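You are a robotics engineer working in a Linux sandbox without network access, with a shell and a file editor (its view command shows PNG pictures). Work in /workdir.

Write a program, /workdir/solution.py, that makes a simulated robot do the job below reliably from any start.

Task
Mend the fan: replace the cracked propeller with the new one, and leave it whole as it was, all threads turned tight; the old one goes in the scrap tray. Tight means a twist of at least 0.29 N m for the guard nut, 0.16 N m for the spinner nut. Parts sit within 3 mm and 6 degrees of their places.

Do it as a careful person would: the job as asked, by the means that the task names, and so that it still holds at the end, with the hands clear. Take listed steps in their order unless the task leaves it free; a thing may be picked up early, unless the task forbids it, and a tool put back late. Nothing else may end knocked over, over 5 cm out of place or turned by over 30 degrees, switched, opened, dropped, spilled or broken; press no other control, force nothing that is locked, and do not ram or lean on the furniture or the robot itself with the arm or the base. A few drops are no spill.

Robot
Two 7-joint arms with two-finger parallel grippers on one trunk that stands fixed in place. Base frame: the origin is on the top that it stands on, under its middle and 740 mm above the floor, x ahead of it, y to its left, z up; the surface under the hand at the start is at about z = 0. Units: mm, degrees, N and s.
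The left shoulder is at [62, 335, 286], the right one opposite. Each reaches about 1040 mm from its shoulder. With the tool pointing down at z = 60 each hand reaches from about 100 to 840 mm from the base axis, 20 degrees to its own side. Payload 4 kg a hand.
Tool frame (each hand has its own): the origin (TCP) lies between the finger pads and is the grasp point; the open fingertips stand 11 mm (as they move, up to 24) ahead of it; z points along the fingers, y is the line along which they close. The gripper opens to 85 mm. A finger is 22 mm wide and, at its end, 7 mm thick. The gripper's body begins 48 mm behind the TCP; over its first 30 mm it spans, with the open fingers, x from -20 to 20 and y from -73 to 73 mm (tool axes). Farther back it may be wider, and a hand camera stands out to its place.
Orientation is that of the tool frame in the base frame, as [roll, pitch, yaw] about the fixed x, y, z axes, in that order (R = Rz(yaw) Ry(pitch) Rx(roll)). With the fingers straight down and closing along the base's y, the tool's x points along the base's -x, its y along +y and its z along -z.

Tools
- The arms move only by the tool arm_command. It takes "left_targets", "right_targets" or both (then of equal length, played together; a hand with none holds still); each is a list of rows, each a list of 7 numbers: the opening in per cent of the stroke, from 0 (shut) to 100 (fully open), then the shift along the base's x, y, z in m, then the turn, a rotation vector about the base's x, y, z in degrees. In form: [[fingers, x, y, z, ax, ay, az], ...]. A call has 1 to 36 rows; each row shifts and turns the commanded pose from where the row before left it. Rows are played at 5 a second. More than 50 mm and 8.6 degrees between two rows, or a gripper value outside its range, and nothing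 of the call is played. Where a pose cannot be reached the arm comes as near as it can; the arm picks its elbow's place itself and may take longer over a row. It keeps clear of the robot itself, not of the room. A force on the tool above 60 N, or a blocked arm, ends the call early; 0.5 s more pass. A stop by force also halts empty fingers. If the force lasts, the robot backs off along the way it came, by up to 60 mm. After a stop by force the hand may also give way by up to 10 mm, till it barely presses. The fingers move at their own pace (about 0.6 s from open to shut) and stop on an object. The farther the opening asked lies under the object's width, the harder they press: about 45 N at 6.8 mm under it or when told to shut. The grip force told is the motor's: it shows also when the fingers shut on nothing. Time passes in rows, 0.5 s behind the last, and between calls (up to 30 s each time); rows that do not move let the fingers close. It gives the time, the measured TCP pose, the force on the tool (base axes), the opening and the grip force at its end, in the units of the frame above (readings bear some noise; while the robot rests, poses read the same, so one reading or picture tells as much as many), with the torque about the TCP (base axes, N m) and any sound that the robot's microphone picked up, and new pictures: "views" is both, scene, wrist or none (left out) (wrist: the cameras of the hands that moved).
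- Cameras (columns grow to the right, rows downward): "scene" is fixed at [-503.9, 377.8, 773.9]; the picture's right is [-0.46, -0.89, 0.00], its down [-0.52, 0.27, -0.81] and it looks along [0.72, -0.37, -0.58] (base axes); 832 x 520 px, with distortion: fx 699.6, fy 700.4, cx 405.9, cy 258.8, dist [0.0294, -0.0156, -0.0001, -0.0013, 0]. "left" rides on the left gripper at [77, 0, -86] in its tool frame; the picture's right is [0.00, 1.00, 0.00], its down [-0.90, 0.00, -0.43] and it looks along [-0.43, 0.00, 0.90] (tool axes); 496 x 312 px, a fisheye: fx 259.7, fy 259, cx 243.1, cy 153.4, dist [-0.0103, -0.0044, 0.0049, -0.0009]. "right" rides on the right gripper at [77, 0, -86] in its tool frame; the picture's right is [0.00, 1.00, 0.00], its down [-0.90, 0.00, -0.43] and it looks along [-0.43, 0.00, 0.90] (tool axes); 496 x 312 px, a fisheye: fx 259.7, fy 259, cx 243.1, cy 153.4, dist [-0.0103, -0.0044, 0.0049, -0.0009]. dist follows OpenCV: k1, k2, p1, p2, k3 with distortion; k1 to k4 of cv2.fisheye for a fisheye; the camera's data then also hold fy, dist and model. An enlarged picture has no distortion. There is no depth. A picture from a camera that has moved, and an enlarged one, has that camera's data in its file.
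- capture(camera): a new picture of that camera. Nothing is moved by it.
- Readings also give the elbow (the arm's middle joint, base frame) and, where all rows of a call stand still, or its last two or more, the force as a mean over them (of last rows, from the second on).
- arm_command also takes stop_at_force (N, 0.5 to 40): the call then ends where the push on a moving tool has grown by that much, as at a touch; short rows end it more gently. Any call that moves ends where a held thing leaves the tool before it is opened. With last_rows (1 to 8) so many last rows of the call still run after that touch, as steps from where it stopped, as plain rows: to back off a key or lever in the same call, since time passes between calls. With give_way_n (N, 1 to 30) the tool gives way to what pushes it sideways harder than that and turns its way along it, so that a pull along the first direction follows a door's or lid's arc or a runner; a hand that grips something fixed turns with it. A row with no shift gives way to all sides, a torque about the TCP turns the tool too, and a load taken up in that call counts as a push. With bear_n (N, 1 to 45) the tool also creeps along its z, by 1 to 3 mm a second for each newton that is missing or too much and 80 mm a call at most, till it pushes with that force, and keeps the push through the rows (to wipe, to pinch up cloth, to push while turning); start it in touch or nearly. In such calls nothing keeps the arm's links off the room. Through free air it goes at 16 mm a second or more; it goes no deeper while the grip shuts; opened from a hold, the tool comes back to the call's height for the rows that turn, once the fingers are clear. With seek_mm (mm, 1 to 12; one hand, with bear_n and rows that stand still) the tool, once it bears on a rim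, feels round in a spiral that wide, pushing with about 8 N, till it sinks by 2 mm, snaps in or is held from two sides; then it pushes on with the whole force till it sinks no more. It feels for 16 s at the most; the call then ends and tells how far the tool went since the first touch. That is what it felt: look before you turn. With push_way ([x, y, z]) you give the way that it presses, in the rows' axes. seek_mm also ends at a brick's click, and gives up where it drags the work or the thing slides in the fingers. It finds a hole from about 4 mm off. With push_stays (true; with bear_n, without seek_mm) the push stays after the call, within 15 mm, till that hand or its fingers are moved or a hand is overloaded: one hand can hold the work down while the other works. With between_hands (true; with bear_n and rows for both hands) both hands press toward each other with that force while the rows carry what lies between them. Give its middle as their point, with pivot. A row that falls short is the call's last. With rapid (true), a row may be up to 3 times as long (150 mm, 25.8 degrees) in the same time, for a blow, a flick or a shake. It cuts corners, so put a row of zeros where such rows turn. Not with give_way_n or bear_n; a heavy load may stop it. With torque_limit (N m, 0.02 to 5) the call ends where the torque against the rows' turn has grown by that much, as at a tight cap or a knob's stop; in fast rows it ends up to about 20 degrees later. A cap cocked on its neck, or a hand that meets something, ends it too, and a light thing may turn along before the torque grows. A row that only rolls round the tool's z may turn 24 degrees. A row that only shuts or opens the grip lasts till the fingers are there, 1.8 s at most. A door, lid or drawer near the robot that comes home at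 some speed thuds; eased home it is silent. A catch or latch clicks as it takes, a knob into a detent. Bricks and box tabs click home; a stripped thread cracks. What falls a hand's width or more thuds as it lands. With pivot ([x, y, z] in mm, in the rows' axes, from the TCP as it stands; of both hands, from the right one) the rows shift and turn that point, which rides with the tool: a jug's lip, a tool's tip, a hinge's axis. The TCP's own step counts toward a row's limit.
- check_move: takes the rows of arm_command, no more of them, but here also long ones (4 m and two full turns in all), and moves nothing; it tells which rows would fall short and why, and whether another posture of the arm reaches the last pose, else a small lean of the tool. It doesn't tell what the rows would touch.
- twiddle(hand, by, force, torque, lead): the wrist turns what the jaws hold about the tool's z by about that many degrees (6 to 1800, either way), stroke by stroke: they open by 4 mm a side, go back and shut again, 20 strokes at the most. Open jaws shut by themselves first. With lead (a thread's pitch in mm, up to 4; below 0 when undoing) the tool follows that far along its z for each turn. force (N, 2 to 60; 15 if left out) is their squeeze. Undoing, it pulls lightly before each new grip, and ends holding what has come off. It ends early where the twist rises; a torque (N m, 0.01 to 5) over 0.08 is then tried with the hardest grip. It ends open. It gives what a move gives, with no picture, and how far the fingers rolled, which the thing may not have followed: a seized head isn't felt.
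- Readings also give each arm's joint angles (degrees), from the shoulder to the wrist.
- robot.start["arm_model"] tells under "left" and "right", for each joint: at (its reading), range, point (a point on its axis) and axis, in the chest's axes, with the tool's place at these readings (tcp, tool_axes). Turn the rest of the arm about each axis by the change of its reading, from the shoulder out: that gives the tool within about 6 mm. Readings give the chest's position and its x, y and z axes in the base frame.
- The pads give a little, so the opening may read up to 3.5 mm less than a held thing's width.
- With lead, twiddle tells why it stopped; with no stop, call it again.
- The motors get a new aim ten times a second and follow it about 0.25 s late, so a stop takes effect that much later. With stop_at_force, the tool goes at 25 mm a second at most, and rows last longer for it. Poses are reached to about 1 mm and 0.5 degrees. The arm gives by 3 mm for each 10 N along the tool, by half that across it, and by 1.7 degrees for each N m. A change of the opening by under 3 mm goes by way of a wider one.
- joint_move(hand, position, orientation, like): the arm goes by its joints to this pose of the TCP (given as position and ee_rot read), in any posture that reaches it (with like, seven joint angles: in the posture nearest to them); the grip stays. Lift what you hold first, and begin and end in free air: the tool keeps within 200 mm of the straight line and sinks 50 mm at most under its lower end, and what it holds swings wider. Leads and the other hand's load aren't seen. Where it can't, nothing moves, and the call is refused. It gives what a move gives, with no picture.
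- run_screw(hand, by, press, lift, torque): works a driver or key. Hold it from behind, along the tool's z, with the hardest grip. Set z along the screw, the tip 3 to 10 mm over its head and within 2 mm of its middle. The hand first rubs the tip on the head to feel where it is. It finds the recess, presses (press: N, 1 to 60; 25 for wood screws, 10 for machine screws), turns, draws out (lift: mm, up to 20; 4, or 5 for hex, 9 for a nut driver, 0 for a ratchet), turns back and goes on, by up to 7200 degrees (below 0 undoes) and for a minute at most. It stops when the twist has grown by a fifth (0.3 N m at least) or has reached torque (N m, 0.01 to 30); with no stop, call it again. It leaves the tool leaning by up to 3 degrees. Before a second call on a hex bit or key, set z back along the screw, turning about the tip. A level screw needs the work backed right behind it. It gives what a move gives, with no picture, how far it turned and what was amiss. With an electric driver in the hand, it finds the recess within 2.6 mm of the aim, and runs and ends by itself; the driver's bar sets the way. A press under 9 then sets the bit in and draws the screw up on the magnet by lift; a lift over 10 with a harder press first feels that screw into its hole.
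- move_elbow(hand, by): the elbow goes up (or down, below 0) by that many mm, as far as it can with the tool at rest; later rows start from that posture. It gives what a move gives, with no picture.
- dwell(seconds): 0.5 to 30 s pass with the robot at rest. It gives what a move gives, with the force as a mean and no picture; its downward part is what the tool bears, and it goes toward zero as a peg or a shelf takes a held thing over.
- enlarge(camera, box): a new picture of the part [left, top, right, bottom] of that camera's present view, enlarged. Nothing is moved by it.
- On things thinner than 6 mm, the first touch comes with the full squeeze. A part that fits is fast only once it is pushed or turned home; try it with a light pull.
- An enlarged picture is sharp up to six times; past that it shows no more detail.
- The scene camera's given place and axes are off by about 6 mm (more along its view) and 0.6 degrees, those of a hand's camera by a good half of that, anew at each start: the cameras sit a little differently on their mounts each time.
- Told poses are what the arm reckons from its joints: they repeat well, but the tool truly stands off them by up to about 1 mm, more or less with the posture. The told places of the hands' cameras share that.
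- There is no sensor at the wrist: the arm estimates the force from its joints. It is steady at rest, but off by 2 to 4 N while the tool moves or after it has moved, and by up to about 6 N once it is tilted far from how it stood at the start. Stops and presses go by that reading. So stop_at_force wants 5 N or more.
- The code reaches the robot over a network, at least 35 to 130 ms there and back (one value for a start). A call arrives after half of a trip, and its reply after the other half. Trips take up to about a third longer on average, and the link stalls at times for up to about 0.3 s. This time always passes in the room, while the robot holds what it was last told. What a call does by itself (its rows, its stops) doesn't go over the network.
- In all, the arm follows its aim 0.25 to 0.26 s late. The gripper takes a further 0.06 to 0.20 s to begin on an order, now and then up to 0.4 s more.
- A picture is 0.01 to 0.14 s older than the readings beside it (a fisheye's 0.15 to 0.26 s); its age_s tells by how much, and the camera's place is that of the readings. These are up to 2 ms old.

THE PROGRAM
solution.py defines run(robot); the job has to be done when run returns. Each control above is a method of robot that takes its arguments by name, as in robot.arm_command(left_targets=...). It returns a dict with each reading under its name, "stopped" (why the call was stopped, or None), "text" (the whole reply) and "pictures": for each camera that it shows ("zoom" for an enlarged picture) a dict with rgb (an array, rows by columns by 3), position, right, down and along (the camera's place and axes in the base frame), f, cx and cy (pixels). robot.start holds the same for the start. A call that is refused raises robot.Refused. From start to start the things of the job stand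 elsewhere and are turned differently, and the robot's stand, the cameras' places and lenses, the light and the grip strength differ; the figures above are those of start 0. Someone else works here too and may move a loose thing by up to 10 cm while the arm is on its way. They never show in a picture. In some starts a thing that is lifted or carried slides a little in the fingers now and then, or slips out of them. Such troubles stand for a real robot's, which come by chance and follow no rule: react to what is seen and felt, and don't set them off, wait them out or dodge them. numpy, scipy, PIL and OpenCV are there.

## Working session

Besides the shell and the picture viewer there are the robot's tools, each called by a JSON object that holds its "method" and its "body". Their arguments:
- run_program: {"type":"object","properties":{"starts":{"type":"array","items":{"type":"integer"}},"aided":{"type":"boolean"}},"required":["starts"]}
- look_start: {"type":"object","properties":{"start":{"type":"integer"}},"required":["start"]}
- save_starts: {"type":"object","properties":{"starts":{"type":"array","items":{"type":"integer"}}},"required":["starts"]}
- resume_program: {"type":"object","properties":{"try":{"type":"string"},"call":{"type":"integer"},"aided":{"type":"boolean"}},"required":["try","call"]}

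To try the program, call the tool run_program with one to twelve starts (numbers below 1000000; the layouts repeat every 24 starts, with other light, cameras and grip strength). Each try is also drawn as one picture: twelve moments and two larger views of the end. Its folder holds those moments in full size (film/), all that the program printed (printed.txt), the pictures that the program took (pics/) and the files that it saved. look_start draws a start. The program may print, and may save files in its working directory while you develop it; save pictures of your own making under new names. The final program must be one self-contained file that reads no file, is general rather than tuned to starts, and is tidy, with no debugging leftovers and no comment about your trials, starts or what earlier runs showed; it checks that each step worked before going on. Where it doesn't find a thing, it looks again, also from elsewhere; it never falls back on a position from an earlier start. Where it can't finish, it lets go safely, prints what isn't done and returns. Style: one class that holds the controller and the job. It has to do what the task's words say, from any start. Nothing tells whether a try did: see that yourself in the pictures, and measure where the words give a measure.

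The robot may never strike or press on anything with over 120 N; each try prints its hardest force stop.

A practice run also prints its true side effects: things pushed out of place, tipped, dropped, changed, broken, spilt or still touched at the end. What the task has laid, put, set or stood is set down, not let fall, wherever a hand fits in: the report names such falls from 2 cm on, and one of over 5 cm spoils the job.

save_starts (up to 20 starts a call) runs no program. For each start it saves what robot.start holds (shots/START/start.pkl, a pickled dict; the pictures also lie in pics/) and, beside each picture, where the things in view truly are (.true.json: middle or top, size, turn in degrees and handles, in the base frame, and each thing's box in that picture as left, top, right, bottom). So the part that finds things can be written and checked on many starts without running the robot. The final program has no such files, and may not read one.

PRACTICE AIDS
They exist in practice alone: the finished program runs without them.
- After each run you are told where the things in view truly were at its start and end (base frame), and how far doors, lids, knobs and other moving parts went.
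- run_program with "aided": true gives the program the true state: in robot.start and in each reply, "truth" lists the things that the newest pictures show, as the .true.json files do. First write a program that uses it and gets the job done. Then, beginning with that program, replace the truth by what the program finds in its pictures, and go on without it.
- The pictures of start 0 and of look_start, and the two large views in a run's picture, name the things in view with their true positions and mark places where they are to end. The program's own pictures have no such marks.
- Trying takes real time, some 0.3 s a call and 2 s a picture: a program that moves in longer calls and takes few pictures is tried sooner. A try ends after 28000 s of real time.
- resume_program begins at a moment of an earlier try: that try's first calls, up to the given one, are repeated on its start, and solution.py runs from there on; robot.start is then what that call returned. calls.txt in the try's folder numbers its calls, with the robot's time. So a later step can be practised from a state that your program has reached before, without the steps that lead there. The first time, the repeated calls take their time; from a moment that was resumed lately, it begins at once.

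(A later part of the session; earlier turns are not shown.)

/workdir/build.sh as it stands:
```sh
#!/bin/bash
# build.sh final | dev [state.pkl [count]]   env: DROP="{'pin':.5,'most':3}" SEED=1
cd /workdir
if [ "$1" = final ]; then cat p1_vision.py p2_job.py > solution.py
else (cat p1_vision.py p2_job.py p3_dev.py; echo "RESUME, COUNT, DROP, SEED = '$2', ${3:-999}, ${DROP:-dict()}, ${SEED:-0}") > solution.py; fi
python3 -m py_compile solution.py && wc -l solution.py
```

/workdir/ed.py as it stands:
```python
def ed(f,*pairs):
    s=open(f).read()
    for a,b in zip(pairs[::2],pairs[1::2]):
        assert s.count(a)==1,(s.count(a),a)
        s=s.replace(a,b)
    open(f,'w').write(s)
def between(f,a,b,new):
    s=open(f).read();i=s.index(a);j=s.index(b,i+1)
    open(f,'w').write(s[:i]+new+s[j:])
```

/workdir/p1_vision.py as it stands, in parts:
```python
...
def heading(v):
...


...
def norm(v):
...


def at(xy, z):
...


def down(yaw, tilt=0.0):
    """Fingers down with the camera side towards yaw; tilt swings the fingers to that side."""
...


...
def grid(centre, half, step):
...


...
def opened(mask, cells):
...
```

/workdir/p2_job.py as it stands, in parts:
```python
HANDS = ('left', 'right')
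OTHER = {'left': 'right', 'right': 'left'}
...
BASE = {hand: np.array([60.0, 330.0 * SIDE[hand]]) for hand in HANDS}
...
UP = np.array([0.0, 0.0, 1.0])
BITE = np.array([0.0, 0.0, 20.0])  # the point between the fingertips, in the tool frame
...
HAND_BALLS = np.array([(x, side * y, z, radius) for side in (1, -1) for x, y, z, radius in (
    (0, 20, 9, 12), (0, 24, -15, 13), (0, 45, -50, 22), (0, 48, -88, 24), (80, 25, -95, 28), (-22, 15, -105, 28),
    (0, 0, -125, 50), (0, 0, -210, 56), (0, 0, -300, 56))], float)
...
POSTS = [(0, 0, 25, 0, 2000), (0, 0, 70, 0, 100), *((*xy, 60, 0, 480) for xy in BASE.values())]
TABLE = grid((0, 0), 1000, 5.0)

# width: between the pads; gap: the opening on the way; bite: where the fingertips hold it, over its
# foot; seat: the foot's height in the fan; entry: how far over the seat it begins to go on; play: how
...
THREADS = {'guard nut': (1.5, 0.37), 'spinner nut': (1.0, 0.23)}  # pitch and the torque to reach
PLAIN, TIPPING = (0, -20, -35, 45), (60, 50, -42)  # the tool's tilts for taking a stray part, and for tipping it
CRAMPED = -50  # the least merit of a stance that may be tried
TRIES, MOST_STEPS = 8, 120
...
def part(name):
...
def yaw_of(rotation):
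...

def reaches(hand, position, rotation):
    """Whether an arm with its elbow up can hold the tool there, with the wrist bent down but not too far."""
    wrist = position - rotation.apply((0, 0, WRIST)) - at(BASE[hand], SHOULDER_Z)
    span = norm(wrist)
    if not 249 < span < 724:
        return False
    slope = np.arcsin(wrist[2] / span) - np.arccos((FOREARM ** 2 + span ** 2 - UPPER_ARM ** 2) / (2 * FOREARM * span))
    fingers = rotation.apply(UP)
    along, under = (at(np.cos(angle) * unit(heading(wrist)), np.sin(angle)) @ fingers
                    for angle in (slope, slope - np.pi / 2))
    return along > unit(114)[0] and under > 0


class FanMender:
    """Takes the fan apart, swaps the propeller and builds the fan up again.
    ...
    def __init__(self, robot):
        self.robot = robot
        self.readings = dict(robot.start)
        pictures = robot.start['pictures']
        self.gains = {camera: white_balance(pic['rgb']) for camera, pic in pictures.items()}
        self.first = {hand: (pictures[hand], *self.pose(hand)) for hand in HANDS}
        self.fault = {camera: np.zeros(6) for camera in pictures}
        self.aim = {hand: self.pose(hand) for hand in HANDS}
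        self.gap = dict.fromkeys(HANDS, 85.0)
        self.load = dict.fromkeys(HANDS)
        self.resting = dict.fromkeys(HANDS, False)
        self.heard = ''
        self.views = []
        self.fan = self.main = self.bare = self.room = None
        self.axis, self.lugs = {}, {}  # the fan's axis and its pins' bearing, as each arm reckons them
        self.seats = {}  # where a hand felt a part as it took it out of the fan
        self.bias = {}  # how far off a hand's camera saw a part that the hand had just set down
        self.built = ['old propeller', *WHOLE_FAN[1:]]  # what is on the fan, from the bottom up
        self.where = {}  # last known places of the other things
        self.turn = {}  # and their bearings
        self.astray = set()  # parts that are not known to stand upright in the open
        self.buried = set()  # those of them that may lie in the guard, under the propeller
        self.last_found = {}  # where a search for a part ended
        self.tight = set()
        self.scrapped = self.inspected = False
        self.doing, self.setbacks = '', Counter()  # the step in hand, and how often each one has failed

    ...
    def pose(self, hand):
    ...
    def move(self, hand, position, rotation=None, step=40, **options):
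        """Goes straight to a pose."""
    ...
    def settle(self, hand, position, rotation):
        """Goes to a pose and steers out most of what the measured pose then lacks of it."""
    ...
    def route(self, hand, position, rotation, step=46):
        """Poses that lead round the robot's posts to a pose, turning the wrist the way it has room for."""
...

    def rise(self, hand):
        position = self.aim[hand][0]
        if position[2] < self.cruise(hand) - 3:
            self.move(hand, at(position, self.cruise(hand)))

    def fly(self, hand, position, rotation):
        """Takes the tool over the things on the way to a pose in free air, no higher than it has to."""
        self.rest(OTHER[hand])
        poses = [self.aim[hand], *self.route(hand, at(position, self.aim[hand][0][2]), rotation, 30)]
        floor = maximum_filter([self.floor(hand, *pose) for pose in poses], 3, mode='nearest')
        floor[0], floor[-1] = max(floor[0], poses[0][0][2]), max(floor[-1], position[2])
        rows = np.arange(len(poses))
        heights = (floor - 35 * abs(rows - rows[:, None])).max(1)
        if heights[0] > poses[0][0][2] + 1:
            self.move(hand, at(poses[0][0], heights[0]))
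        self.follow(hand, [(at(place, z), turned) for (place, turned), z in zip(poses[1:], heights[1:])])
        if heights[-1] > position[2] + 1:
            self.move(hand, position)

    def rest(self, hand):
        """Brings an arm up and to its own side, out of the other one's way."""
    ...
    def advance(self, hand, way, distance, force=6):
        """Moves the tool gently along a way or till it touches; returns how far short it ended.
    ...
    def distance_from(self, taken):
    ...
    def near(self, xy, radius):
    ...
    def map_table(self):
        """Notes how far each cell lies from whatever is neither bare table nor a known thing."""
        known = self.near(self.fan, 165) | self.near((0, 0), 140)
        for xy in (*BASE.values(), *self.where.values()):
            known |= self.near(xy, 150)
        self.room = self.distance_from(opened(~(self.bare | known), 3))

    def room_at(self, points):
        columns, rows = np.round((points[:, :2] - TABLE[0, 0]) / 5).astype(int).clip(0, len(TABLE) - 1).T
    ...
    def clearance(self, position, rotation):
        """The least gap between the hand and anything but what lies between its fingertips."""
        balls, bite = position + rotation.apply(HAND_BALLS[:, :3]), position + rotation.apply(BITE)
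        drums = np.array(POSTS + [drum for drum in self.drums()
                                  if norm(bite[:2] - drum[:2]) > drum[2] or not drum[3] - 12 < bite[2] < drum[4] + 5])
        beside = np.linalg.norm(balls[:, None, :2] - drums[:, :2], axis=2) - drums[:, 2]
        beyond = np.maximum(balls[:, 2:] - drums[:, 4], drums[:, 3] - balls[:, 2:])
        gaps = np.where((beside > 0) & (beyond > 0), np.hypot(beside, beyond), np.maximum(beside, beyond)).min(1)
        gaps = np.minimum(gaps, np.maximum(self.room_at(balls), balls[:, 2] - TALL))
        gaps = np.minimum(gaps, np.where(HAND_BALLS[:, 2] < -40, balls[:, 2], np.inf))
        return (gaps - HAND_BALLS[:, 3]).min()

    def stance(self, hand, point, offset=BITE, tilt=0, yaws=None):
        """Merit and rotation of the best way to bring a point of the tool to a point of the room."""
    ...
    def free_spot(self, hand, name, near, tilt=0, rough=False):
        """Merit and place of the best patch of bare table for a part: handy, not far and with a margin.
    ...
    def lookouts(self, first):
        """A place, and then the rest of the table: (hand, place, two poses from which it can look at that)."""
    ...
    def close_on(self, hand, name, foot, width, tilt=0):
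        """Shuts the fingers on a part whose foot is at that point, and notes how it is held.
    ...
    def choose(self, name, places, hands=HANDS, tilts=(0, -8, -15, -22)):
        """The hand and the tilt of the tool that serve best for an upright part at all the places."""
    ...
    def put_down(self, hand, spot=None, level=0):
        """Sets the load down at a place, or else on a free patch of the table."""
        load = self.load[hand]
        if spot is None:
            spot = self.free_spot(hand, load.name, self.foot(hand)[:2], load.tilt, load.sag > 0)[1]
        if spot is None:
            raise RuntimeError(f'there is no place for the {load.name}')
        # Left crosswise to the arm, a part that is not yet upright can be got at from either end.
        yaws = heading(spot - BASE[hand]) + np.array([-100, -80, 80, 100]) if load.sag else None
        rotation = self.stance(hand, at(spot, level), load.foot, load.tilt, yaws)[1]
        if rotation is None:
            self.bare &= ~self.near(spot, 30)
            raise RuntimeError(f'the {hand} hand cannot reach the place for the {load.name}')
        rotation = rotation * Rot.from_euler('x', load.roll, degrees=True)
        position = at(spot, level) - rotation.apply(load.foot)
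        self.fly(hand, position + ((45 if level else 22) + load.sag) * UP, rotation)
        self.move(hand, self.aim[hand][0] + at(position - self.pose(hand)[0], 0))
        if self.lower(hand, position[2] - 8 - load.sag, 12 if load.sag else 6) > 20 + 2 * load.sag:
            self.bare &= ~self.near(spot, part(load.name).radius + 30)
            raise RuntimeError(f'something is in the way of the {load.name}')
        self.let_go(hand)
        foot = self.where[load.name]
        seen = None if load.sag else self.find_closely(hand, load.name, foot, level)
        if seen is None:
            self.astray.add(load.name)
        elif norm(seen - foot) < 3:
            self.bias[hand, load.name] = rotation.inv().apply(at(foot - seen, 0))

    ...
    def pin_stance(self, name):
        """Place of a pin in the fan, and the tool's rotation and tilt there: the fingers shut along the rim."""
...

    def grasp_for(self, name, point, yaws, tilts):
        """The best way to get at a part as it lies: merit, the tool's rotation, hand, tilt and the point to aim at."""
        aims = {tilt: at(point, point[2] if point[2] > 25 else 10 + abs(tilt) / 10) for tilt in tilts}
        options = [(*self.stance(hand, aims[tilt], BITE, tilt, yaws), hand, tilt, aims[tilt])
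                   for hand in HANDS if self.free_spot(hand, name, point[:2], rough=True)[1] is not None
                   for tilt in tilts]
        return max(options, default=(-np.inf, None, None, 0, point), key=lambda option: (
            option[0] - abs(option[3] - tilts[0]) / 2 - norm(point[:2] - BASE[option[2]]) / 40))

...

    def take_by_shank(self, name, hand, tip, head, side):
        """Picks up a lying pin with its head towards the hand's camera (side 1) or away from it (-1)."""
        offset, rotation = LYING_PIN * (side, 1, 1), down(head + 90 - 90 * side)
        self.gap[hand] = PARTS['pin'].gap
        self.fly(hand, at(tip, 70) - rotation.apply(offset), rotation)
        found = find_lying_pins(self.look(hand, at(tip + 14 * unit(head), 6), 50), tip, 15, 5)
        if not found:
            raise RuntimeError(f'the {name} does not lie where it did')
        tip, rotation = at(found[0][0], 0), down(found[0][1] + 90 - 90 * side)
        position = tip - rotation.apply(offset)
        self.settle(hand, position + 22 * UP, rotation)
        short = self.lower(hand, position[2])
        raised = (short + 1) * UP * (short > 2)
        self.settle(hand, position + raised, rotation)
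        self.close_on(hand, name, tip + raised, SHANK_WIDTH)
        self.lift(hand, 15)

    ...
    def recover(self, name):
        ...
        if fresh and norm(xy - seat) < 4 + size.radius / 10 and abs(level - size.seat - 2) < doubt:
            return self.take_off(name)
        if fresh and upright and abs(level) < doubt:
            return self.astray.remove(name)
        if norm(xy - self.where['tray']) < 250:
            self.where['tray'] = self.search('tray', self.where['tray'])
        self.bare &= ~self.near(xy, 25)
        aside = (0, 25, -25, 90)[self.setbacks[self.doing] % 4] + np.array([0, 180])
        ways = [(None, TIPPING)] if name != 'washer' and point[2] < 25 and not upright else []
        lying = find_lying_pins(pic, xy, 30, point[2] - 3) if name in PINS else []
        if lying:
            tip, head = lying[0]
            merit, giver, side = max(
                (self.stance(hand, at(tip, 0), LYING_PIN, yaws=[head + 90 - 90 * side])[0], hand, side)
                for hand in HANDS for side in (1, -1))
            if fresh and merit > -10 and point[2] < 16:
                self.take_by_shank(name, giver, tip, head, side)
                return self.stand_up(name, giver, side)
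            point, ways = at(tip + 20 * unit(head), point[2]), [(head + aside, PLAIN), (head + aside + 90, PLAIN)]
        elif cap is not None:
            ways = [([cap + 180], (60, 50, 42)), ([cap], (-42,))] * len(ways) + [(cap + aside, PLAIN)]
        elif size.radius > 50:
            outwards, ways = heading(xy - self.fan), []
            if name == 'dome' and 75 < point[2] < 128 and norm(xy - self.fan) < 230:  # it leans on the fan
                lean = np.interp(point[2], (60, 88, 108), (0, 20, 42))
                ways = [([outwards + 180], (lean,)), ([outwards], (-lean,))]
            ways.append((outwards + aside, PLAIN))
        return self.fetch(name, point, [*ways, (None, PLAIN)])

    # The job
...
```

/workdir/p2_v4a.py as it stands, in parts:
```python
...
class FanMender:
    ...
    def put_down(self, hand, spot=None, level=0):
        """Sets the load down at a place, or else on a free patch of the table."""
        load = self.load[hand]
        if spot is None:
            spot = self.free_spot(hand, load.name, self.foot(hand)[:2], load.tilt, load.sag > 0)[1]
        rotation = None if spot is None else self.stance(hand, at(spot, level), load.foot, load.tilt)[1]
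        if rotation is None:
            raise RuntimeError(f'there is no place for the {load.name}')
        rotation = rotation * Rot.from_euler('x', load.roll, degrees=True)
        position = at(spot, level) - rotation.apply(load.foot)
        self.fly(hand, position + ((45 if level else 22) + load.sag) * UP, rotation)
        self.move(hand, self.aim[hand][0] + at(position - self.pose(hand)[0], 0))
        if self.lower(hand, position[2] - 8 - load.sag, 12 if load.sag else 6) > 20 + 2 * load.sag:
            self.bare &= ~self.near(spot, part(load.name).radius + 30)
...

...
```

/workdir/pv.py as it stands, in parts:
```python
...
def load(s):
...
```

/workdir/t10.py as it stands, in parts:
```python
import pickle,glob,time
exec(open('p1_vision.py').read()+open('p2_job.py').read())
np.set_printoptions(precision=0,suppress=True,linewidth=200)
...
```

View /workdir/m.png

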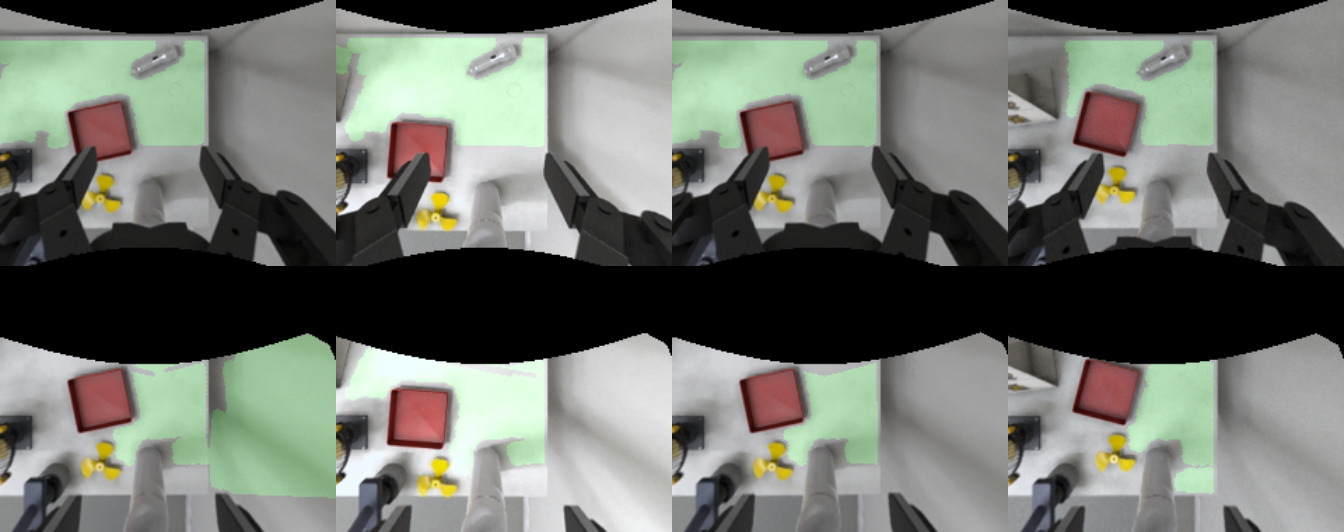

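```bash
cd /workdir && ./sm.sh 028_start16 100 400; ./sm.sh 028_start6 100 400;  ./sm.sh 028_start21 100 260
```

```text
##### dev drop of dome row 14
!!!!! the dome slipped from the fingers
== recover the dome call 111
   located dome ('left', ([241.29, 533.61,  57.93])) | true ['[241, 535, 33] 21 t0']
== put the dome on call 118
##### dev drop of dome row 5
!!!!! the dome slipped from the fingers
== recover the dome call 130
   located dome ('left', ([252.07, 376.83,  53.45])) | true ['[253, 374, 33] -19 t0']
== put the dome on call 136
##### dev drop of dome row 4
!!!!! the dome slipped from the fingers
== recover the dome call 149
   located dome ('right', ([268.57, 222.54, 108.34])) | true ['[255, 214, 89] -52 t47']
    166 r fetch>grip  p [269.8, 225.0, 118.1] r [179.7, 18.8, -145.4] w 41.6 q [55, 45, -35, 88, 52, 49, 102]  
   put dome [ 330.61 -384.89] bias None astray {'dome'}
== recover the dome call 177
   located dome ('right', ([ 328.15, -488.67,   51.99])) | true ['[329, -487, 33] 5 t0']
== put the dome on call 184
##### dev drop of dome row 18
!!!!! the dome slipped from the fingers
== recover the dome call 198
   located dome ('right', ([201.87, -25.04, 108.09])) | true ['[200, -12, 88] -6 t35']
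    217 l fetch>grip  p [204.1, -30.0, 124.4] r [-179.0, -0.4, -76.8] w 47.6 q [41, 30, -38, 112, 28, 46, -19]  
   put dome [174.93 570.6 ] bias None astray {'dome'}
== recover the dome call 227
   located dome ('left', ([168.93, 573.34,  59.44])) | true ['[168, 573, 33] 59 t0']
== put the dome on call 234
##### dev drop of dome row 9
!!!!! the dome slipped from the fingers
== recover the dome call 247
   located dome ('right', ([257.29, 348.42,  59.39])) | true ['[258, 349, 33] -21 t0']
== clear the hands call 254
== clear the hands call 254
   put pin 1 [175.46  84.28] bias [ 1.1  -0.55 -0.  ] astray set()
== take the dome off call 100
##### dev drop of dome row 16
!!!!! the dome slipped from the fingers
== recover the dome call 111
   located dome ('left', ([315.1 , 288.29,  65.59])) | true ['[314, 288, 33] -22 t0']
== put the dome on call 118
##### dev drop of dome row 6
!!!!! the dome slipped from the fingers
== recover the dome call 130
   located dome ('left', ([229.11,  85.65,  57.51])) | true ['[228, 83, 33] -101 t0']
== put the dome on call 138
== take the dome off call 154
##### dev drop of dome row 10
!!!!! the dome slipped from the fingers
== recover the dome call 165
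   located dome ('left', ([230.71, 159.95,  54.13])) | true ['[234, 160, 33] -45 t0']
== put the dome on call 171
== take the dome off call 187
##### dev drop of dome row 4
!!!!! the dome slipped from the fingers
== recover the dome call 198
   located dome ('right', ([195.09,   5.29, 109.15])) | true ['[192, -12, 88] -97 t45']
    214 r fetch>grip  p [195.1, 4.9, 114.4] r [179.9, -0.6, 77.6] w 39.6 q [77, 23, 12, 120, -8, 37, 18]  
!!!!! the dome slipped from the fingers
== recover the dome call 222
   located dome ('right', ([297.51, 176.75,  64.27])) | true ['[297, 176, 33] -25 t0']
== put the dome on call 229
##### dev drop of dome row 8
!!!!! the dome slipped from the fingers
== recover the dome call 245
   located dome ('left', ([267.18, -65.97, 111.93])) | true ['[254, -76, 94] -71 t41']
    261 l fetch>grip  p [261.2, -77.1, 146.3] r [-179.8, 17.9, -116.4] w 0.0 q [69, 38, -5, 87, 16, 70, 35]  
    262 l fetch>grip  p [261.1, -77.2, 146.3] r [-179.9, 18.0, -116.4] w 78.0 q [69, 38, -5, 86, 16, 70, 35]  
!!!!! the fingers did not shut on the dome
== recover the dome call 264
   located dome ('right', ([255.98, -58.17, 105.27])) | true ['[244, -68, 88] -50 t46']
    283 l fetch>grip  p [250.2, -66.2, 129.3] r [-179.1, 18.1, -137.9] w 47.1 q [71, 35, -7, 97, 24, 59, 47]  
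    291 l put_down>lower>advance>move {'stop_at_force': 12} p [326.4, 364.2, 121.2] r [179.8, -0.2, -72.5] w 28.3 q [12, 14, 23, 134, -10, 34, 92] STOP stopped in row 5 (left hand): the held thing left the tool; the commanded pose is now the measured one 
!!!!! the dome slipped from the fingers
== recover the dome call 293
   located dome ('left', ([325.81, 368.25,  53.46])) | true ['[329, 370, 33] -4 t0']
== clear the hands call 300
== clear the hands call 302
   put pin 1 [ 329.93 -245.14] bias [-0.6  -1.29 -0.  ] astray set()
== take the dome off call 103
##### dev drop of dome row 4
!!!!! the dome slipped from the fingers
== recover the dome call 116
   located dome ('right', ([ 322.41, -243.99,  104.38])) | true ['[316, -228, 81] 24 t38']
    131 r fetch>grip  p [329.1, -242.8, 114.6] r [179.1, 0.4, 133.0] w 41.2 q [11, 16, -8, 133, 4, 31, 111]  
   put dome [ 209.64 -551.15] bias None astray {'dome'}
== recover the dome call 143
   located dome ('right', ([ 184.47, -584.44,   58.5 ])) | true ['[186, -584, 33] 128 t0']
== put the dome on call 150
##### dev drop of dome row 5
!!!!! the dome slipped from the fingers
== recover the dome call 164
   located dome ('right', ([ 281.83, -458.83,   57.46])) | true ['[283, -457, 33] 166 t0']
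== put the dome on call 170
##### dev drop of dome row 8
!!!!! the dome slipped from the fingers
== recover the dome call 182
   located dome ('right', ([ 236.42, -156.  ,  195.93])) | true ['[610, -389, -707] -164 t180']
    232 r fetch>grip  p [236.2, -155.8, 195.9] r [179.8, -0.1, 130.0] w 0.0 q [42, 1, -2, 129, 0, 50, 86]  
    233 r fetch>grip  p [236.2, -155.8, 195.9] r [179.8, -0.1, 130.0] w 77.6 q [42, 1, -2, 129, 0, 50, 86]  
!!!!! the fingers did not shut on the dome
== recover the dome call 235
   located dome ('right', ([ 235.92, -156.55,  199.11])) | true ['[610, -389, -707] -164 t180']
    255 r fetch>grip  p [235.5, -156.5, 197.7] r [-179.9, -0.2, -25.2] w 0.0 q [18, 1, -27, 128, 1, 50, -71]  
    256 r fetch>grip  p [235.5, -156.5, 197.7] r [-179.9, -0.2, -25.2] w 77.6 q [18, 1, -27, 128, 1, 50, -71]  
!!!!! the fingers did not shut on the dome
== recover the dome call 258
```

```bash
cd /workdir && ./sm.sh 028_start13 125 400 | cut -c1-170; ./sm.sh 028_start4 125 1100 | cut -c1-150 | grep -v "^   put spinner\|^== recover" | head -90
```

```text
##### dev drop of spinner nut row 15
!!!!! the spinner nut slipped from the fingers
== recover the spinner nut call 138
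   located spinner nut ('right', ([ 301.73, -138.14,   13.68])) | true ['[301, -135, 9] 29 t180']
    156 r fetch>grip  p [306.6, -137.6, 26.0] r [179.9, 20.0, 8.3] w 28.7 q [24, 42, -9, 114, -2, 43, -22]  
   put spinner nut [200.65 165.09] bias None astray {'spinner nut'}
== recover the spinner nut call 166
   located spinner nut ('right', ([197.19, 166.35,  19.09])) | true ['[195, 167, 9] 174 t180']
    180 r fetch>grip  p [198.9, 167.9, 23.7] r [-179.8, -0.1, 74.6] w 29.0 q [64, 49, -17, 91, 18, 43, -14]  
   put spinner nut [240.61 265.24] bias None astray {'spinner nut'}
== recover the spinner nut call 189
   located spinner nut ('left', ([237.11, 265.32,  17.05])) | true ['[195, 167, 9] 174 t180']
    204 l fetch>grip  p [233.0, 258.5, 23.4] r [-179.9, -50.4, 70.0] w 29.7 q [92, 57, 27, 132, 15, 36, -154]  
    206 l logged>recover>fetch>move  p [205.3, 176.3, 200.6] r [179.8, 0.0, 70.0] w 0.0 q [83, -7, 34, 134, 5, 52, -123] STOP stopped in row 8 (left hand): the held thing
!!!!! the spinner nut slipped from the fingers
== recover the spinner nut call 207
   located spinner nut ('right', ([114.48, -17.62,   7.17])) | true ['[113, -15, 9] -173 t0']
== put the spinner nut on call 218
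##### dev drop of spinner nut row 3
!!!!! the spinner nut slipped from the fingers
== recover the spinner nut call 231
   located spinner nut None | true ['[155, -111, 84] -165 t9']
!!!!! the spinner nut is not in sight
== take the washer off call 281
   put washer [185.16  95.45] bias [ 1.33 -2.19 -0.  ] astray {'spinner nut'}
== take the old propeller off call 298
   put old propeller [ 238.97 -340.5 ] bias [ 1.07 -0.36 -0.29] astray {'spinner nut'}
== recover the spinner nut call 318
   located spinner nut ('left', ([ 154.03, -109.3 ,   79.72])) | true ['[155, -111, 84] -165 t9']
    337 r fetch>grip  p [152.7, -111.3, 100.5] r [-179.7, 0.0, 97.1] w 29.0 q [36, 18, -37, 139, 23, 28, 5]  
   put spinner nut [114.41 126.03] bias None astray {'spinner nut'}
== recover the spinner nut call 347
   located spinner nut ('right', ([116.54, 124.12,   6.24])) | true ['[115, 126, 9] 108 t0']
== scrap the old propeller call 354
== tighten the guard nut call 359
== put the new propeller on call 368
== put the washer on call 383
== put the spinner nut on call 397
##### dev drop of spinner nut row 11
!!!!! the spinner nut slipped from the fingers
   located spinner nut None | true ['[227, 87, 113] -174 t4']
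!!!!! the spinner nut is not in sight
== take the washer off call 191
   put washer [444.74 -29.96] bias [ 0.97 -0.1  -0.  ] astray {'spinner nut'}
== take the old propeller off call 208
   put old propeller [ 285.85 -171.66] bias [0.74 0.65 0.  ] astray {'spinner nut'}
   located spinner nut ('left', ([355.24, 236.32,   6.68])) | true ['[355, 237, 9] 63 t0']
== scrap the old propeller call 242
== tighten the guard nut call 248
== put the new propeller on call 256
== put the washer on call 275
== put the spinner nut on call 292
##### dev drop of spinner nut row 3
!!!!! the spinner nut slipped from the fingers
   located spinner nut ('left', ([377.33, 237.58,  14.55])) | true ['[378, 237, 14] -140 t87']
    326 r fetch>grip  p [371.2, 238.6, 25.7] r [179.9, 34.8, -179.5] w 28.1 q [76, 59, -1, 76, 50, 48, 68]  
   located spinner nut ('right', ([508.35, -38.35,  16.36])) | true ['[509, -39, 9] -14 t180']
    351 l fetch>grip  p [504.7, -44.0, 23.8] r [-180.0, -50.2, 20.8] w 29.2 q [69, 60, 8, 93, 67, 48, -142]  
   located spinner nut ('right', ([ 509.5 , -116.8 ,   18.98])) | true ['[510, -117, 9] -167 t180']
    378 r fetch>grip  p [502.9, -113.8, 23.4] r [-179.9, -50.2, -35.0] w 29.5 q [84, 65, 46, 110, 29, 21, -122]  
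   located spinner nut ('right', ([ 340.46, -404.17,   14.15])) | true ['[342, -406, 9] 130 t180']
    408 r fetch>grip  p [344.8, -398.0, 21.2] r [-180.0, -60.3, -119.9] w 28.4 q [42, 67, 30, 104, 11, 62, -145]  
   located spinner nut ('right', ([ 374.3 , -526.4 ,   18.28])) | true ['[375, -528, 9] -35 t180']
    432 r fetch>grip  p [372.9, -519.9, 21.3] r [-179.7, -60.0, -92.2] w 28.8 q [50, 76, 50, 127, 20, 16, -132]  
   located spinner nut ('right', ([ 258.69, -497.94,   14.27])) | true ['[260, -500, 9] 109 t180']
    455 r fetch>grip  p [258.4, -491.5, 21.3] r [-179.9, -59.9, -99.9] w 28.8 q [54, 74, 41, 138, 24, 16, -150]  
   located spinner nut ('right', ([ 507.15, -273.49,   14.51])) | true ['[508, -274, 9] -74 t180']
    480 r fetch>grip  p [501.6, -266.3, 23.5] r [180.0, -50.3, -53.3] w 28.4 q [75, 67, 51, 118, 12, 16, -111]  
   located spinner nut ('right', ([ 481.11, -180.92,   17.54])) | true ['[482, -182, 9] -78 t180']
    506 l fetch>grip  p [480.3, -185.5, 23.7] r [180.0, -50.1, 9.2] w 30.1 q [65, 66, -12, 74, 77, 62, -132]  
   located spinner nut ('right', ([445.15,  -4.53,  16.31])) | true ['[446, -6, 9] 155 t180']
    534 l fetch>grip  p [444.3, -11.8, 23.8] r [-180.0, -49.9, 63.9] w 29.5 q [61, 69, -5, 64, 42, 86, -146]  
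   located spinner nut ('right', ([460.97, -59.76,  18.09])) | true ['[461, -60, 9] -32 t180']
    562 l fetch>grip  p [456.4, -63.2, 23.7] r [-180.0, -50.3, 15.8] w 29.5 q [71, 58, 2, 97, 73, 51, -148]  
   located spinner nut ('left', ([394.04,   5.88,  17.9 ])) | true ['[394, 7, 9] 167 t180']
    590 l fetch>grip  p [390.9, -2.4, 23.7] r [-180.0, -50.5, 60.8] w 28.4 q [71, 65, 5, 75, 34, 78, -147]  
   located spinner nut ('right', ([416.85, -33.48,  13.84])) | true ['[418, -34, 9] -20 t180']
    619 l fetch>grip  p [414.0, -37.4, 23.6] r [-179.9, -50.1, 29.5] w 29.5 q [71, 59, -4, 93, 62, 63, -150]  
   located spinner nut ('right', ([464.03, -96.  ,  15.22])) | true ['[465, -96, 9] -176 t180']
    649 l fetch>grip  p [461.7, -98.2, 23.5] r [180.0, -50.3, 13.5] w 29.2 q [72, 60, 3, 92, 71, 51, -143]  
   located spinner nut ('right', ([567.27, -62.28,  16.03])) | true ['[568, -63, 9] 26 t180']
    673 l fetch>grip  p [565.1, -64.3, 21.2] r [179.8, -60.5, 22.4] w 29.5 q [57, 69, -10, 79, 84, 69, -145]  
   located spinner nut ('right', ([358.46,  13.3 ,  17.08])) | true ['[360, 13, 9] -115 t180']
    701 r fetch>grip  p [362.9, 8.9, 23.6] r [-180.0, -50.2, 124.2] w 28.8 q [-14, 74, -54, 102, 7, 35, 101]  
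   located spinner nut ('right', ([ 554.77, -227.94,   20.55])) | true ['[556, -229, 9] -122 t180']
    724 r fetch>grip  p [552.1, -223.7, 21.2] r [-179.9, -60.3, -48.4] w 28.4 q [70, 69, 38, 106, 52, 32, -148]  
   located spinner nut ('right', ([ 547.29, -187.46,   20.15])) | true ['[549, -188, 9] 44 t180']
    747 r fetch>grip  p [542.1, -184.7, 21.1] r [-179.9, -60.2, -43.7] w 29.5 q [68, 66, 29, 106, 62, 39, -156]  
   located spinner nut ('right', ([ 431.34, -323.77,   11.66])) | true ['[433, -324, 9] 163 t180']
    773 r fetch>grip  p [428.1, -318.1, 23.5] r [-179.9, -50.1, -59.3] w 29.5 q [72, 63, 44, 130, 47, 14, -151]  
   located spinner nut ('right', ([ 366.8 , -328.46,   14.74])) | true ['[368, -330, 9] 139 t180']
    798 r fetch>grip  p [361.1, -321.4, 23.6] r [-180.0, -50.3, -59.8] w 28.4 q [82, 65, 45, 138, 39, 10, -151]  
   located spinner nut ('right', ([ 406.88, -436.36,   17.6 ])) | true ['[408, -438, 9] 79 t180']
    821 r fetch>grip  p [406.9, -431.4, 21.1] r [180.0, -60.1, -77.4] w 28.8 q [64, 75, 48, 127, 26, 17, -139]  
   located spinner nut ('right', ([ 389.04, -397.37,   13.65])) | true ['[390, -398, 9] -128 t180']
    848 r fetch>grip  p [386.1, -389.9, 23.6] r [-179.8, -49.8, -72.0] w 29.2 q [66, 64, 46, 134, 39, 11, -147]  
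   located spinner nut ('right', ([ 330.37, -456.61,   13.66])) | true ['[331, -458, 9] -164 t180']
    870 r fetch>grip  p [330.8, -453.8, 21.1] r [-179.9, -60.4, -85.5] w 29.2 q [63, 74, 43, 134, 31, 17, -152]  
   located spinner nut ('right', ([ 321.81, -332.2 ,   13.5 ])) | true ['[324, -333, 9] -161 t180']
    896 r fetch>grip  p [317.9, -324.7, 23.4] r [179.9, -50.2, -60.6] w 29.2 q [88, 65, 43, 142, 33, 9, -151]  
   located spinner nut ('right', ([ 443.51, -279.11,   11.58])) | true ['[446, -279, 9] -15 t180']
    922 r fetch>grip  p [437.6, -273.1, 23.7] r [-180.0, -50.1, -52.7] w 29.5 q [79, 64, 46, 128, 39, 14, -141]  
   located spinner nut ('right', ([ 453.85, -208.85,   20.46])) | true ['[454, -210, 9] -21 t180']
    948 l fetch>grip  p [449.7, -210.0, 23.5] r [-180.0, -50.1, -9.1] w 28.8 q [83, 61, 17, 89, 76, 32, -136]  
   located spinner nut ('left', ([323.83, 388.26,  15.58])) | true ['[325, 389, 9] 103 t180']
    973 l fetch>grip  p [321.8, 379.6, 23.7] r [-180.0, -50.1, 72.7] w 29.2 q [74, 65, 43, 141, 36, 9, -153]  
   located spinner nut None | true ['[468, 636, 9] 163 t180']
!!!!! the spinner nut is not in sight
== take the washer off call 1036
   put washer [320.14 159.23] bias [-1.26 -1.11 -0.  ] astray {'spinner nut'}
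== take the new propeller off call 1052
!!!!! there is no place for the new propeller
== set the new propeller down call 1059
!!!!! there is no place for the new propeller
== set the new propeller down call 1059
!!!!! there is no place for the new propeller
== set the new propeller down call 1059
!!!!! there is no place for the new propeller
== set the new propeller down call 1059
!!!!! there is no place for the new propeller
== set the new propeller down call 1059
!!!!! there is no place for the new propeller
== set the new propeller down call 1059
!!!!! there is no place for the new propeller
== set the new propeller down call 1059
!!!!! there is no place for the new propeller
== set the new propeller down call 1059
!!!!! there is no place for the new propeller
```

```bash
cd /workdir && cat > e7.py <<'E'
from ed import *
F='p2_job.py'
between(F,"    def grasp_for(","    def take_by_shank(",'''    def grasp_for(self, name, point, yaws, tilts, turn=0):
        """The best way to get at a stray part with the tool at one of the tilts, the first if it can.

        A turn is added to the tilt for setting it down; that brings up its side towards the hand's camera.
        """
        best = SimpleNamespace(merit=-np.inf, liking=-np.inf)
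        for hand, tilt in product(HANDS, tilts):
            aim, last = at(point, point[2] if point[2] > 25 else 10 + abs(tilt) / 10), np.clip(tilt + turn, -42, 52)
            merit, rotation = self.stance(hand, aim, BITE, tilt, yaws)
            far = norm(point[:2] - BASE[hand])
            liking = merit - abs(tilt - tilts[0]) / 2 - far / 40
            if liking > best.liking and far < 640 and self.free_spot(hand, name, point[:2], last, True)[1] is not None:
                best = SimpleNamespace(merit=merit, liking=liking, hand=hand, aim=aim, rotation=rotation,
                                       tilt=tilt, last=last)
        return best

    def fetch(self, name, point, ways):
        """Takes a part as it lies, in the first of the ways that leaves room, and sets it down in the open."""
        size = part(name)
        grasp = max((self.grasp_for(name, point, *way) for way in ways), key=lambda grasp: min(grasp.merit, -8))
        if grasp.merit < CRAMPED:
            raise RuntimeError(f'no hand can reach the {name}')
        hand, way, doubt = grasp.hand, grasp.rotation.apply(UP), 12 + size.radius / 3
        back = 35 + doubt + min(2 * abs(grasp.tilt), 50)
        start = grasp.aim - (BITE[2] + back) * way
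        self.gap[hand] = 1.25 * size.gap
        self.rise(hand)
        self.fly(hand, start, grasp.rotation)
        try:
            self.settle(hand, start, grasp.rotation)
            short = self.advance(hand, way, back + min(doubt, 22))
            if short > doubt + 30:
                raise RuntimeError(f'the hand met something on its way to the {name}')
            if short > 1:
                self.move(hand, self.aim[hand][0] - 1.5 * way)
            bite = self.pose(hand)[0] + BITE[2] * way
            downwards = (grasp.rotation * down(0, grasp.last).inv()).apply(-UP)
            self.close_on(hand, name, bite + min(size.bite, bite[2]) * downwards, 0, grasp.last)
        finally:
            self.move(hand, start, step=10)
        self.put_down(hand)

''')
ed(F,
'''        ways = [(None, TIPPING)] if name != 'washer' and point[2] < 25 and not upright else []
''','''        tipped = name != 'washer' and point[2] < 25 and not upright
        ways = [(None, (60, 50), -98), (None, (-42, -35), 94)] * bool(tipped)
''',
'''[(head + aside, PLAIN), (head + aside + 90, PLAIN)]''','''[(head + aside, TILTS), (head + aside + 90, TILTS)]''',
'''            ways = [([cap + 180], (60, 50, 42)), ([cap], (-42,))] * len(ways) + [(cap + aside, PLAIN)]
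''','''            ways = [([cap + 180], (45, 60, 20, 0), -80), ([cap], (-42, -20, 0), 80), (cap + aside, TILTS)]
''',
'''                ways = [([outwards + 180], (lean,)), ([outwards], (-lean,))]
            ways.append((outwards + aside, PLAIN))
        return self.fetch(name, point, [*ways, (None, PLAIN)])
''','''                tilts = np.array([lean, lean / 2, 0])
                ways = [([outwards + 180], tilts, -lean), ([outwards], -tilts, lean)]
            ways.append((outwards + aside, TILTS))
        return self.fetch(name, point, [*ways, (None, TILTS)])
''',
"PLAIN, TIPPING = (0, -20, -35, 45), (60, 50, -42)  # the tool's tilts for taking a stray part, and for tipping it\n","TILTS = (0, -20, -35, 45)  # of the tool, for getting at a stray part\n",
'''        if spot is None:
            raise RuntimeError(f'there is no place for the {load.name}')
        # Left crosswise to the arm, a part that is not yet upright can be got at from either end.
        yaws = heading(spot - BASE[hand]) + np.array([-100, -80, 80, 100]) if load.sag else None
        rotation = self.stance(hand, at(spot, level), load.foot, load.tilt, yaws)[1]
        if rotation is None:
            self.bare &= ~self.near(spot, 30)
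            raise RuntimeError(f'the {hand} hand cannot reach the place for the {load.name}')
''','''        rotation = None if spot is None else self.stance(hand, at(spot, level), load.foot, load.tilt)[1]
        if rotation is None:
            load.tilt = 0
            raise RuntimeError(f'there is no place for the {load.name}')
''',
'''    def rise(self, hand):
        position = self.aim[hand][0]
''','''    def straighten(self, hand):
        """Brings a tool that leans far, low over the table, up and upright."""
        if leans_low(*self.aim[hand]):
            self.move(hand, *upright_over(*self.aim[hand]))

    def rise(self, hand):
        self.straighten(hand)
        position = self.aim[hand][0]
''',
'''        self.rest(OTHER[hand])
        poses = [self.aim[hand], *self.route(''','''        if leans_low(position, rotation):
            self.fly(hand, *upright_over(position, rotation))
            self.move(hand, position, rotation)
            return
        self.rest(OTHER[hand])
        self.straighten(hand)
        poses = [self.aim[hand], *self.route(''',
'''def reaches(hand, position, rotation):''','''def leans_low(position, rotation):
    return rotation.apply(UP)[2] > -0.9 and position[2] < 290


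def upright_over(position, rotation):
    return at(position, max(position[2], 200)), down(yaw_of(rotation))


def reaches(hand, position, rotation):''',
'''        """Notes how far each cell lies from whatever is neither bare table nor a known thing."""
        known = ''','''        """Notes how far the table reaches, and how far each cell lies from what is neither bare nor a known thing."""
        self.bare &= self.near(self.fan, WORK_AREA)
        known = ''',
'''        self.room = self.distance_from(opened(~(self.bare | known), 3))
''','''        self.room = self.distance_from(opened(~(self.bare | known), 3))
        self.bounds = TABLE[self.bare | known].min(0), TABLE[self.bare | known].max(0)
''',
'''        return (gaps - HAND_BALLS[:, 3]).min()
''','''        wrist = balls[HAND_BALLS[:, 1] == 0, :2]  # walls may rise beyond the table, so it keeps well inside
        return min((gaps - HAND_BALLS[:, 3]).min(), np.minimum(wrist - self.bounds[0], self.bounds[1] - wrist).min() - 80)
''',
"self.fan = self.main = self.bare = self.room = None","self.fan = self.main = self.bare = self.room = self.bounds = None",
"TABLE = grid((0, 0), 1000, 5.0)\n","TABLE = grid((0, 0), 1000, 5.0)\nWORK_AREA = 720.0  # what looks like bare table farther than this from the fan is not trusted\n",
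)
E
python3 e7.py && cat t9.py | head -60; cat t10.py | head -50
```

```text
exec(open('p1_vision.py').read()+open('p2_job.py').read())
np.set_printoptions(precision=1,suppress=True)
def mk(fan):
    m=FanMender.__new__(FanMender); m.room=np.full(TABLE.shape[:2],500.); m.seats={}; m.where={}; m.load=dict.fromkeys(HANDS); m.built=list(WHOLE_FAN)
    m.fan=np.array(fan,float); m.main=max(HANDS,key=lambda h:norm(m.fan-BASE[h])); m.axis=dict.fromkeys(HANDS,m.fan); m.lugs=dict.fromkeys(HANDS,44.8); return m
for fan in ((160,50),(160,-150),(160,150),(160,-50),(190,-100)):
    m=mk(fan); out=[]
    for k in range(1,5):
        xy,r,t=m.pin_stance(f'pin {k}'); out.append((round(yaw_of(r)),t,round(m.clearance(at(xy,117)-r.apply(BITE),r))))
    print(fan,m.main,out)
for fan,xy in (((160,50),(47,-195)),((160,50),(21,-173)),((160,50),(109,-160)),((160,50),(-16,-170)),((160,-50),(-17,-164)),((160,-150),(51,-520)),((160,-150),(138,-540))):
    m=mk(fan); m.built=[]; h,t=m.choose('new propeller',[at(xy,0),at(fan,94)]); me,r=m.stance(h,at(xy,21.5),BITE,t)
    print(fan,xy,h,t,round(me),round(yaw_of(r)),round(m.clearance(at(xy,21.5)-r.apply(BITE),r)))
for fan in ((160,50),(160,-150)):
    m=mk(fan); print(fan)
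    for rad in (70,85,100,120,140):
        row=[]
        for b in range(0,360,30):
            point=at(m.fan+rad*unit(b),8); yaws=b+np.array([0,180,-25,25,155,205])
            options=[(*m.stance(hand, point, BITE, tilt, yaws), hand, tilt) for hand in HANDS for tilt in (0,-20,-35,45)]
            merit, rotation, hand, tilt = max(options, key=lambda option: option[0] - abs(option[3]) / 3 - norm(point[:2] - BASE[option[2]]) / 40)
            row.append(f'{merit:5.0f}{hand[0]}{tilt:<3}')
        print(rad,' '.join(row))
import pickle,glob,time
exec(open('p1_vision.py').read()+open('p2_job.py').read())
np.set_printoptions(precision=0,suppress=True,linewidth=200)
for run in ('025_start27','025_start30','025_start40','025_start57'):
    f=sorted(glob.glob(f'runs/{run}/state*.pkl'))[5]
    m=FanMender.__new__(FanMender); m.__dict__.update(pickle.load(open(f,'rb')))
    t=time.time(); L=list(m.lookouts(np.array([312.,311.])))
    print(run,m.fan,len(L),round(time.time()-t,1))
    print('  ',' '.join(f"{h[0]}{xy}{p[0][0][:2]-xy}{yaw_of(p[0][1]):.0f}" for h,xy,p in L).replace('.',''))
# routes
rng=np.random.default_rng(0); worst=0;wr=0;near=999
for i in range(600):
    hand=HANDS[i%2]
    P=[]
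    while len(P)<2:
        xy=rng.uniform((-100,-700),(620,700)); 
        if 180<norm(xy-BASE[hand])<660 and abs(heading(xy-BASE[hand]))<135 and norm(xy)>110 and norm(xy-BASE[OTHER[hand]])>130: P.append(xy)
    m.aim[hand]=(at(P[0],300),down(heading(P[0]-BASE[hand])+rng.uniform(-100,100)))
    m.readings[hand+'_joint angles'][6]=-SIDE[hand]*wrap(yaw_of(m.aim[hand][1])-heading(P[0]-BASE[hand]))
    R=down(heading(P[1]-BASE[hand])+rng.uniform(-100,100),rng.uniform(-30,30))
    poses=[m.aim[hand]]+m.route(hand,at(P[1],430),R)
    assert norm(poses[-1][0]-at(P[1],430))<1e-3 and (poses[-1][1]*R.inv()).magnitude()<1e-6
    worst=max(worst,max(norm(a[0]-b[0]) for a,b in zip(poses,poses[1:]))); wr=max(wr,max(np.degrees((a[1]*b[1].inv()).magnitude()) for a,b in zip(poses,poses[1:])))
    near=min(near,min(norm(p[0][:2]) for p in poses))
print(worst,wr,near)
```

```bash
cd /workdir && cat > t17.py <<'E'
import pickle,glob,time
exec(open('p1_vision.py').read()+open('p2_job.py').read())
np.set_printoptions(precision=0,suppress=True,linewidth=200)
for d in sorted(glob.glob('runs/02[68]*')):
    f=sorted(glob.glob(f'{d}/state*.pkl'))[4]
    m=FanMender.__new__(FanMender); m.__dict__.update(pickle.load(open(f,'rb')))
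    m.map_table()
    out=[]
    for k in range(1,5):
        xy,r,t=m.pin_stance(f'pin {k}'); out.append((t,round(m.clearance(at(xy,117)-r.apply(BITE),r))))
    spots=[m.free_spot(h,'dome',m.fan) for h in HANDS]
    L=list(m.lookouts(m.fan+100))
    P=np.array([p[0] for h,xy,ps in L for p in ps])
    m.built=[]
    xy=m.where['new propeller']; h,t=m.choose('new propeller',[at(xy,0),at(m.fan,94)]); me,r=m.stance(h,at(xy,21.5),BITE,t)
    print(d[5:],m.fan,*m.bounds,out,[(round(s[0]) if s[1] is not None else None) for s in spots],len(L),P.min(0)[:2],P.max(0)[:2],'prop',h,t,round(me))
E
python3 t17.py
```

```text
026_start28 [160.  50.] [-135. -635.] [615. 735.] [(0, 8), (0, 8), (0, 6), (0, 9)] [-25, -26] 17 [ -42. -548.] [507. 571.] prop left 0 5
026_start33 [161. -50.] [-165. -740.] [615. 635.] [(0, 6), (0, 6), (0, 9), (-12, -14)] [-26, -24] 16 [ -41. -571.] [518. 548.] prop left 0 29
026_start50 [159.  51.] [-135. -635.] [615. 735.] [(0, 8), (0, 8), (0, 8), (0, 5)] [-19, -19] 17 [ -43. -548.] [490. 619.] prop left 0 26
026_start55 [ 160. -150.] [-135. -830.] [620. 540.] [(0, 9), (0, 7), (-12, 1), (0, 7)] [-9, -2] 16 [ -30. -619.] [518. 330.] prop right -15 13
026_start61 [ 159. -150.] [-155. -830.] [620. 540.] [(0, 8), (0, 8), (-12, 2), (0, 8)] [-14, -3] 16 [ -30. -619.] [518. 330.] prop left 0 8
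026_start67 [ 160. -150.] [-135. -840.] [620. 530.] [(0, 7), (0, 9), (0, 8), (-12, 2)] [None, -34] 14 [ -30. -619.] [490. 378.] prop right -8 30
026_start70 [160. 149.] [-135. -530.] [670. 830.] [(0, 8), (12, -23), (-12, 2), (0, 9)] [-15, -78] 14 [ -42. -330.] [452. 619.] prop left 0 20
026_start71 [158.  51.] [-135. -630.] [625. 740.] [(0, 8), (0, 8), (0, 8), (0, 4)] [-21, -26] 17 [ -44. -548.] [490. 571.] prop left 0 26
028_start1 [160.  51.] [-135. -625.] [615. 730.] [(0, 8), (0, 8), (0, 6), (0, 9)] [-69, -42] 17 [ -43. -548.] [514. 571.] prop left 0 28
028_start10 [160. 150.] [-135. -570.] [615. 835.] [(0, 8), (0, 8), (-12, 2), (0, 9)] [-18, -18] 14 [ -14. -330.] [452. 548.] prop left 0 25
028_start13 [ 161. -150.] [-155. -830.] [620. 540.] [(0, 6), (0, 8), (-12, 4), (0, 6)] [-21, -10] 16 [ -30. -619.] [490. 330.] prop left 0 8
028_start16 [160. 149.] [-145. -535.] [610. 830.] [(0, 8), (12, -13), (-12, 2), (0, 9)] [-12, -37] 16 [ -42. -330.] [452. 619.] prop left 0 28
028_start21 [ 190. -101.] [-255. -785.] [520. 595.] [(0, 6), (0, 8), (0, 9), (0, 7)] [-70, -14] 15 [ -30. -619.] [397. 425.] prop right 0 26
028_start4 [159.  51.] [-135. -630.] [615. 735.] [(0, 8), (0, 8), (0, 6), (0, 9)] [-25, -27] 17 [ -43. -548.] [507. 571.] prop left 0 8
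028_start6 [ 160. -150.] [-135. -835.] [625. 535.] [(0, -18), (0, 9), (0, 8), (-12, 2)] [-31, -16] 15 [ -30. -619.] [545. 425.] prop right -15 30
028_start7 [ 160. -150.] [-135. -845.] [620. 535.] [(0, 7), (0, 9), (-12, 2), (0, 6)] [-11, -4] 15 [ -30. -619.] [518. 330.] prop right -8 23
```

```bash
cd /workdir && DROP="{'cycle':['dome','spinner nut'],'p':.85,'most':4}" SEED=6 ./build.sh dev
```

```text
1551 solution.py
```

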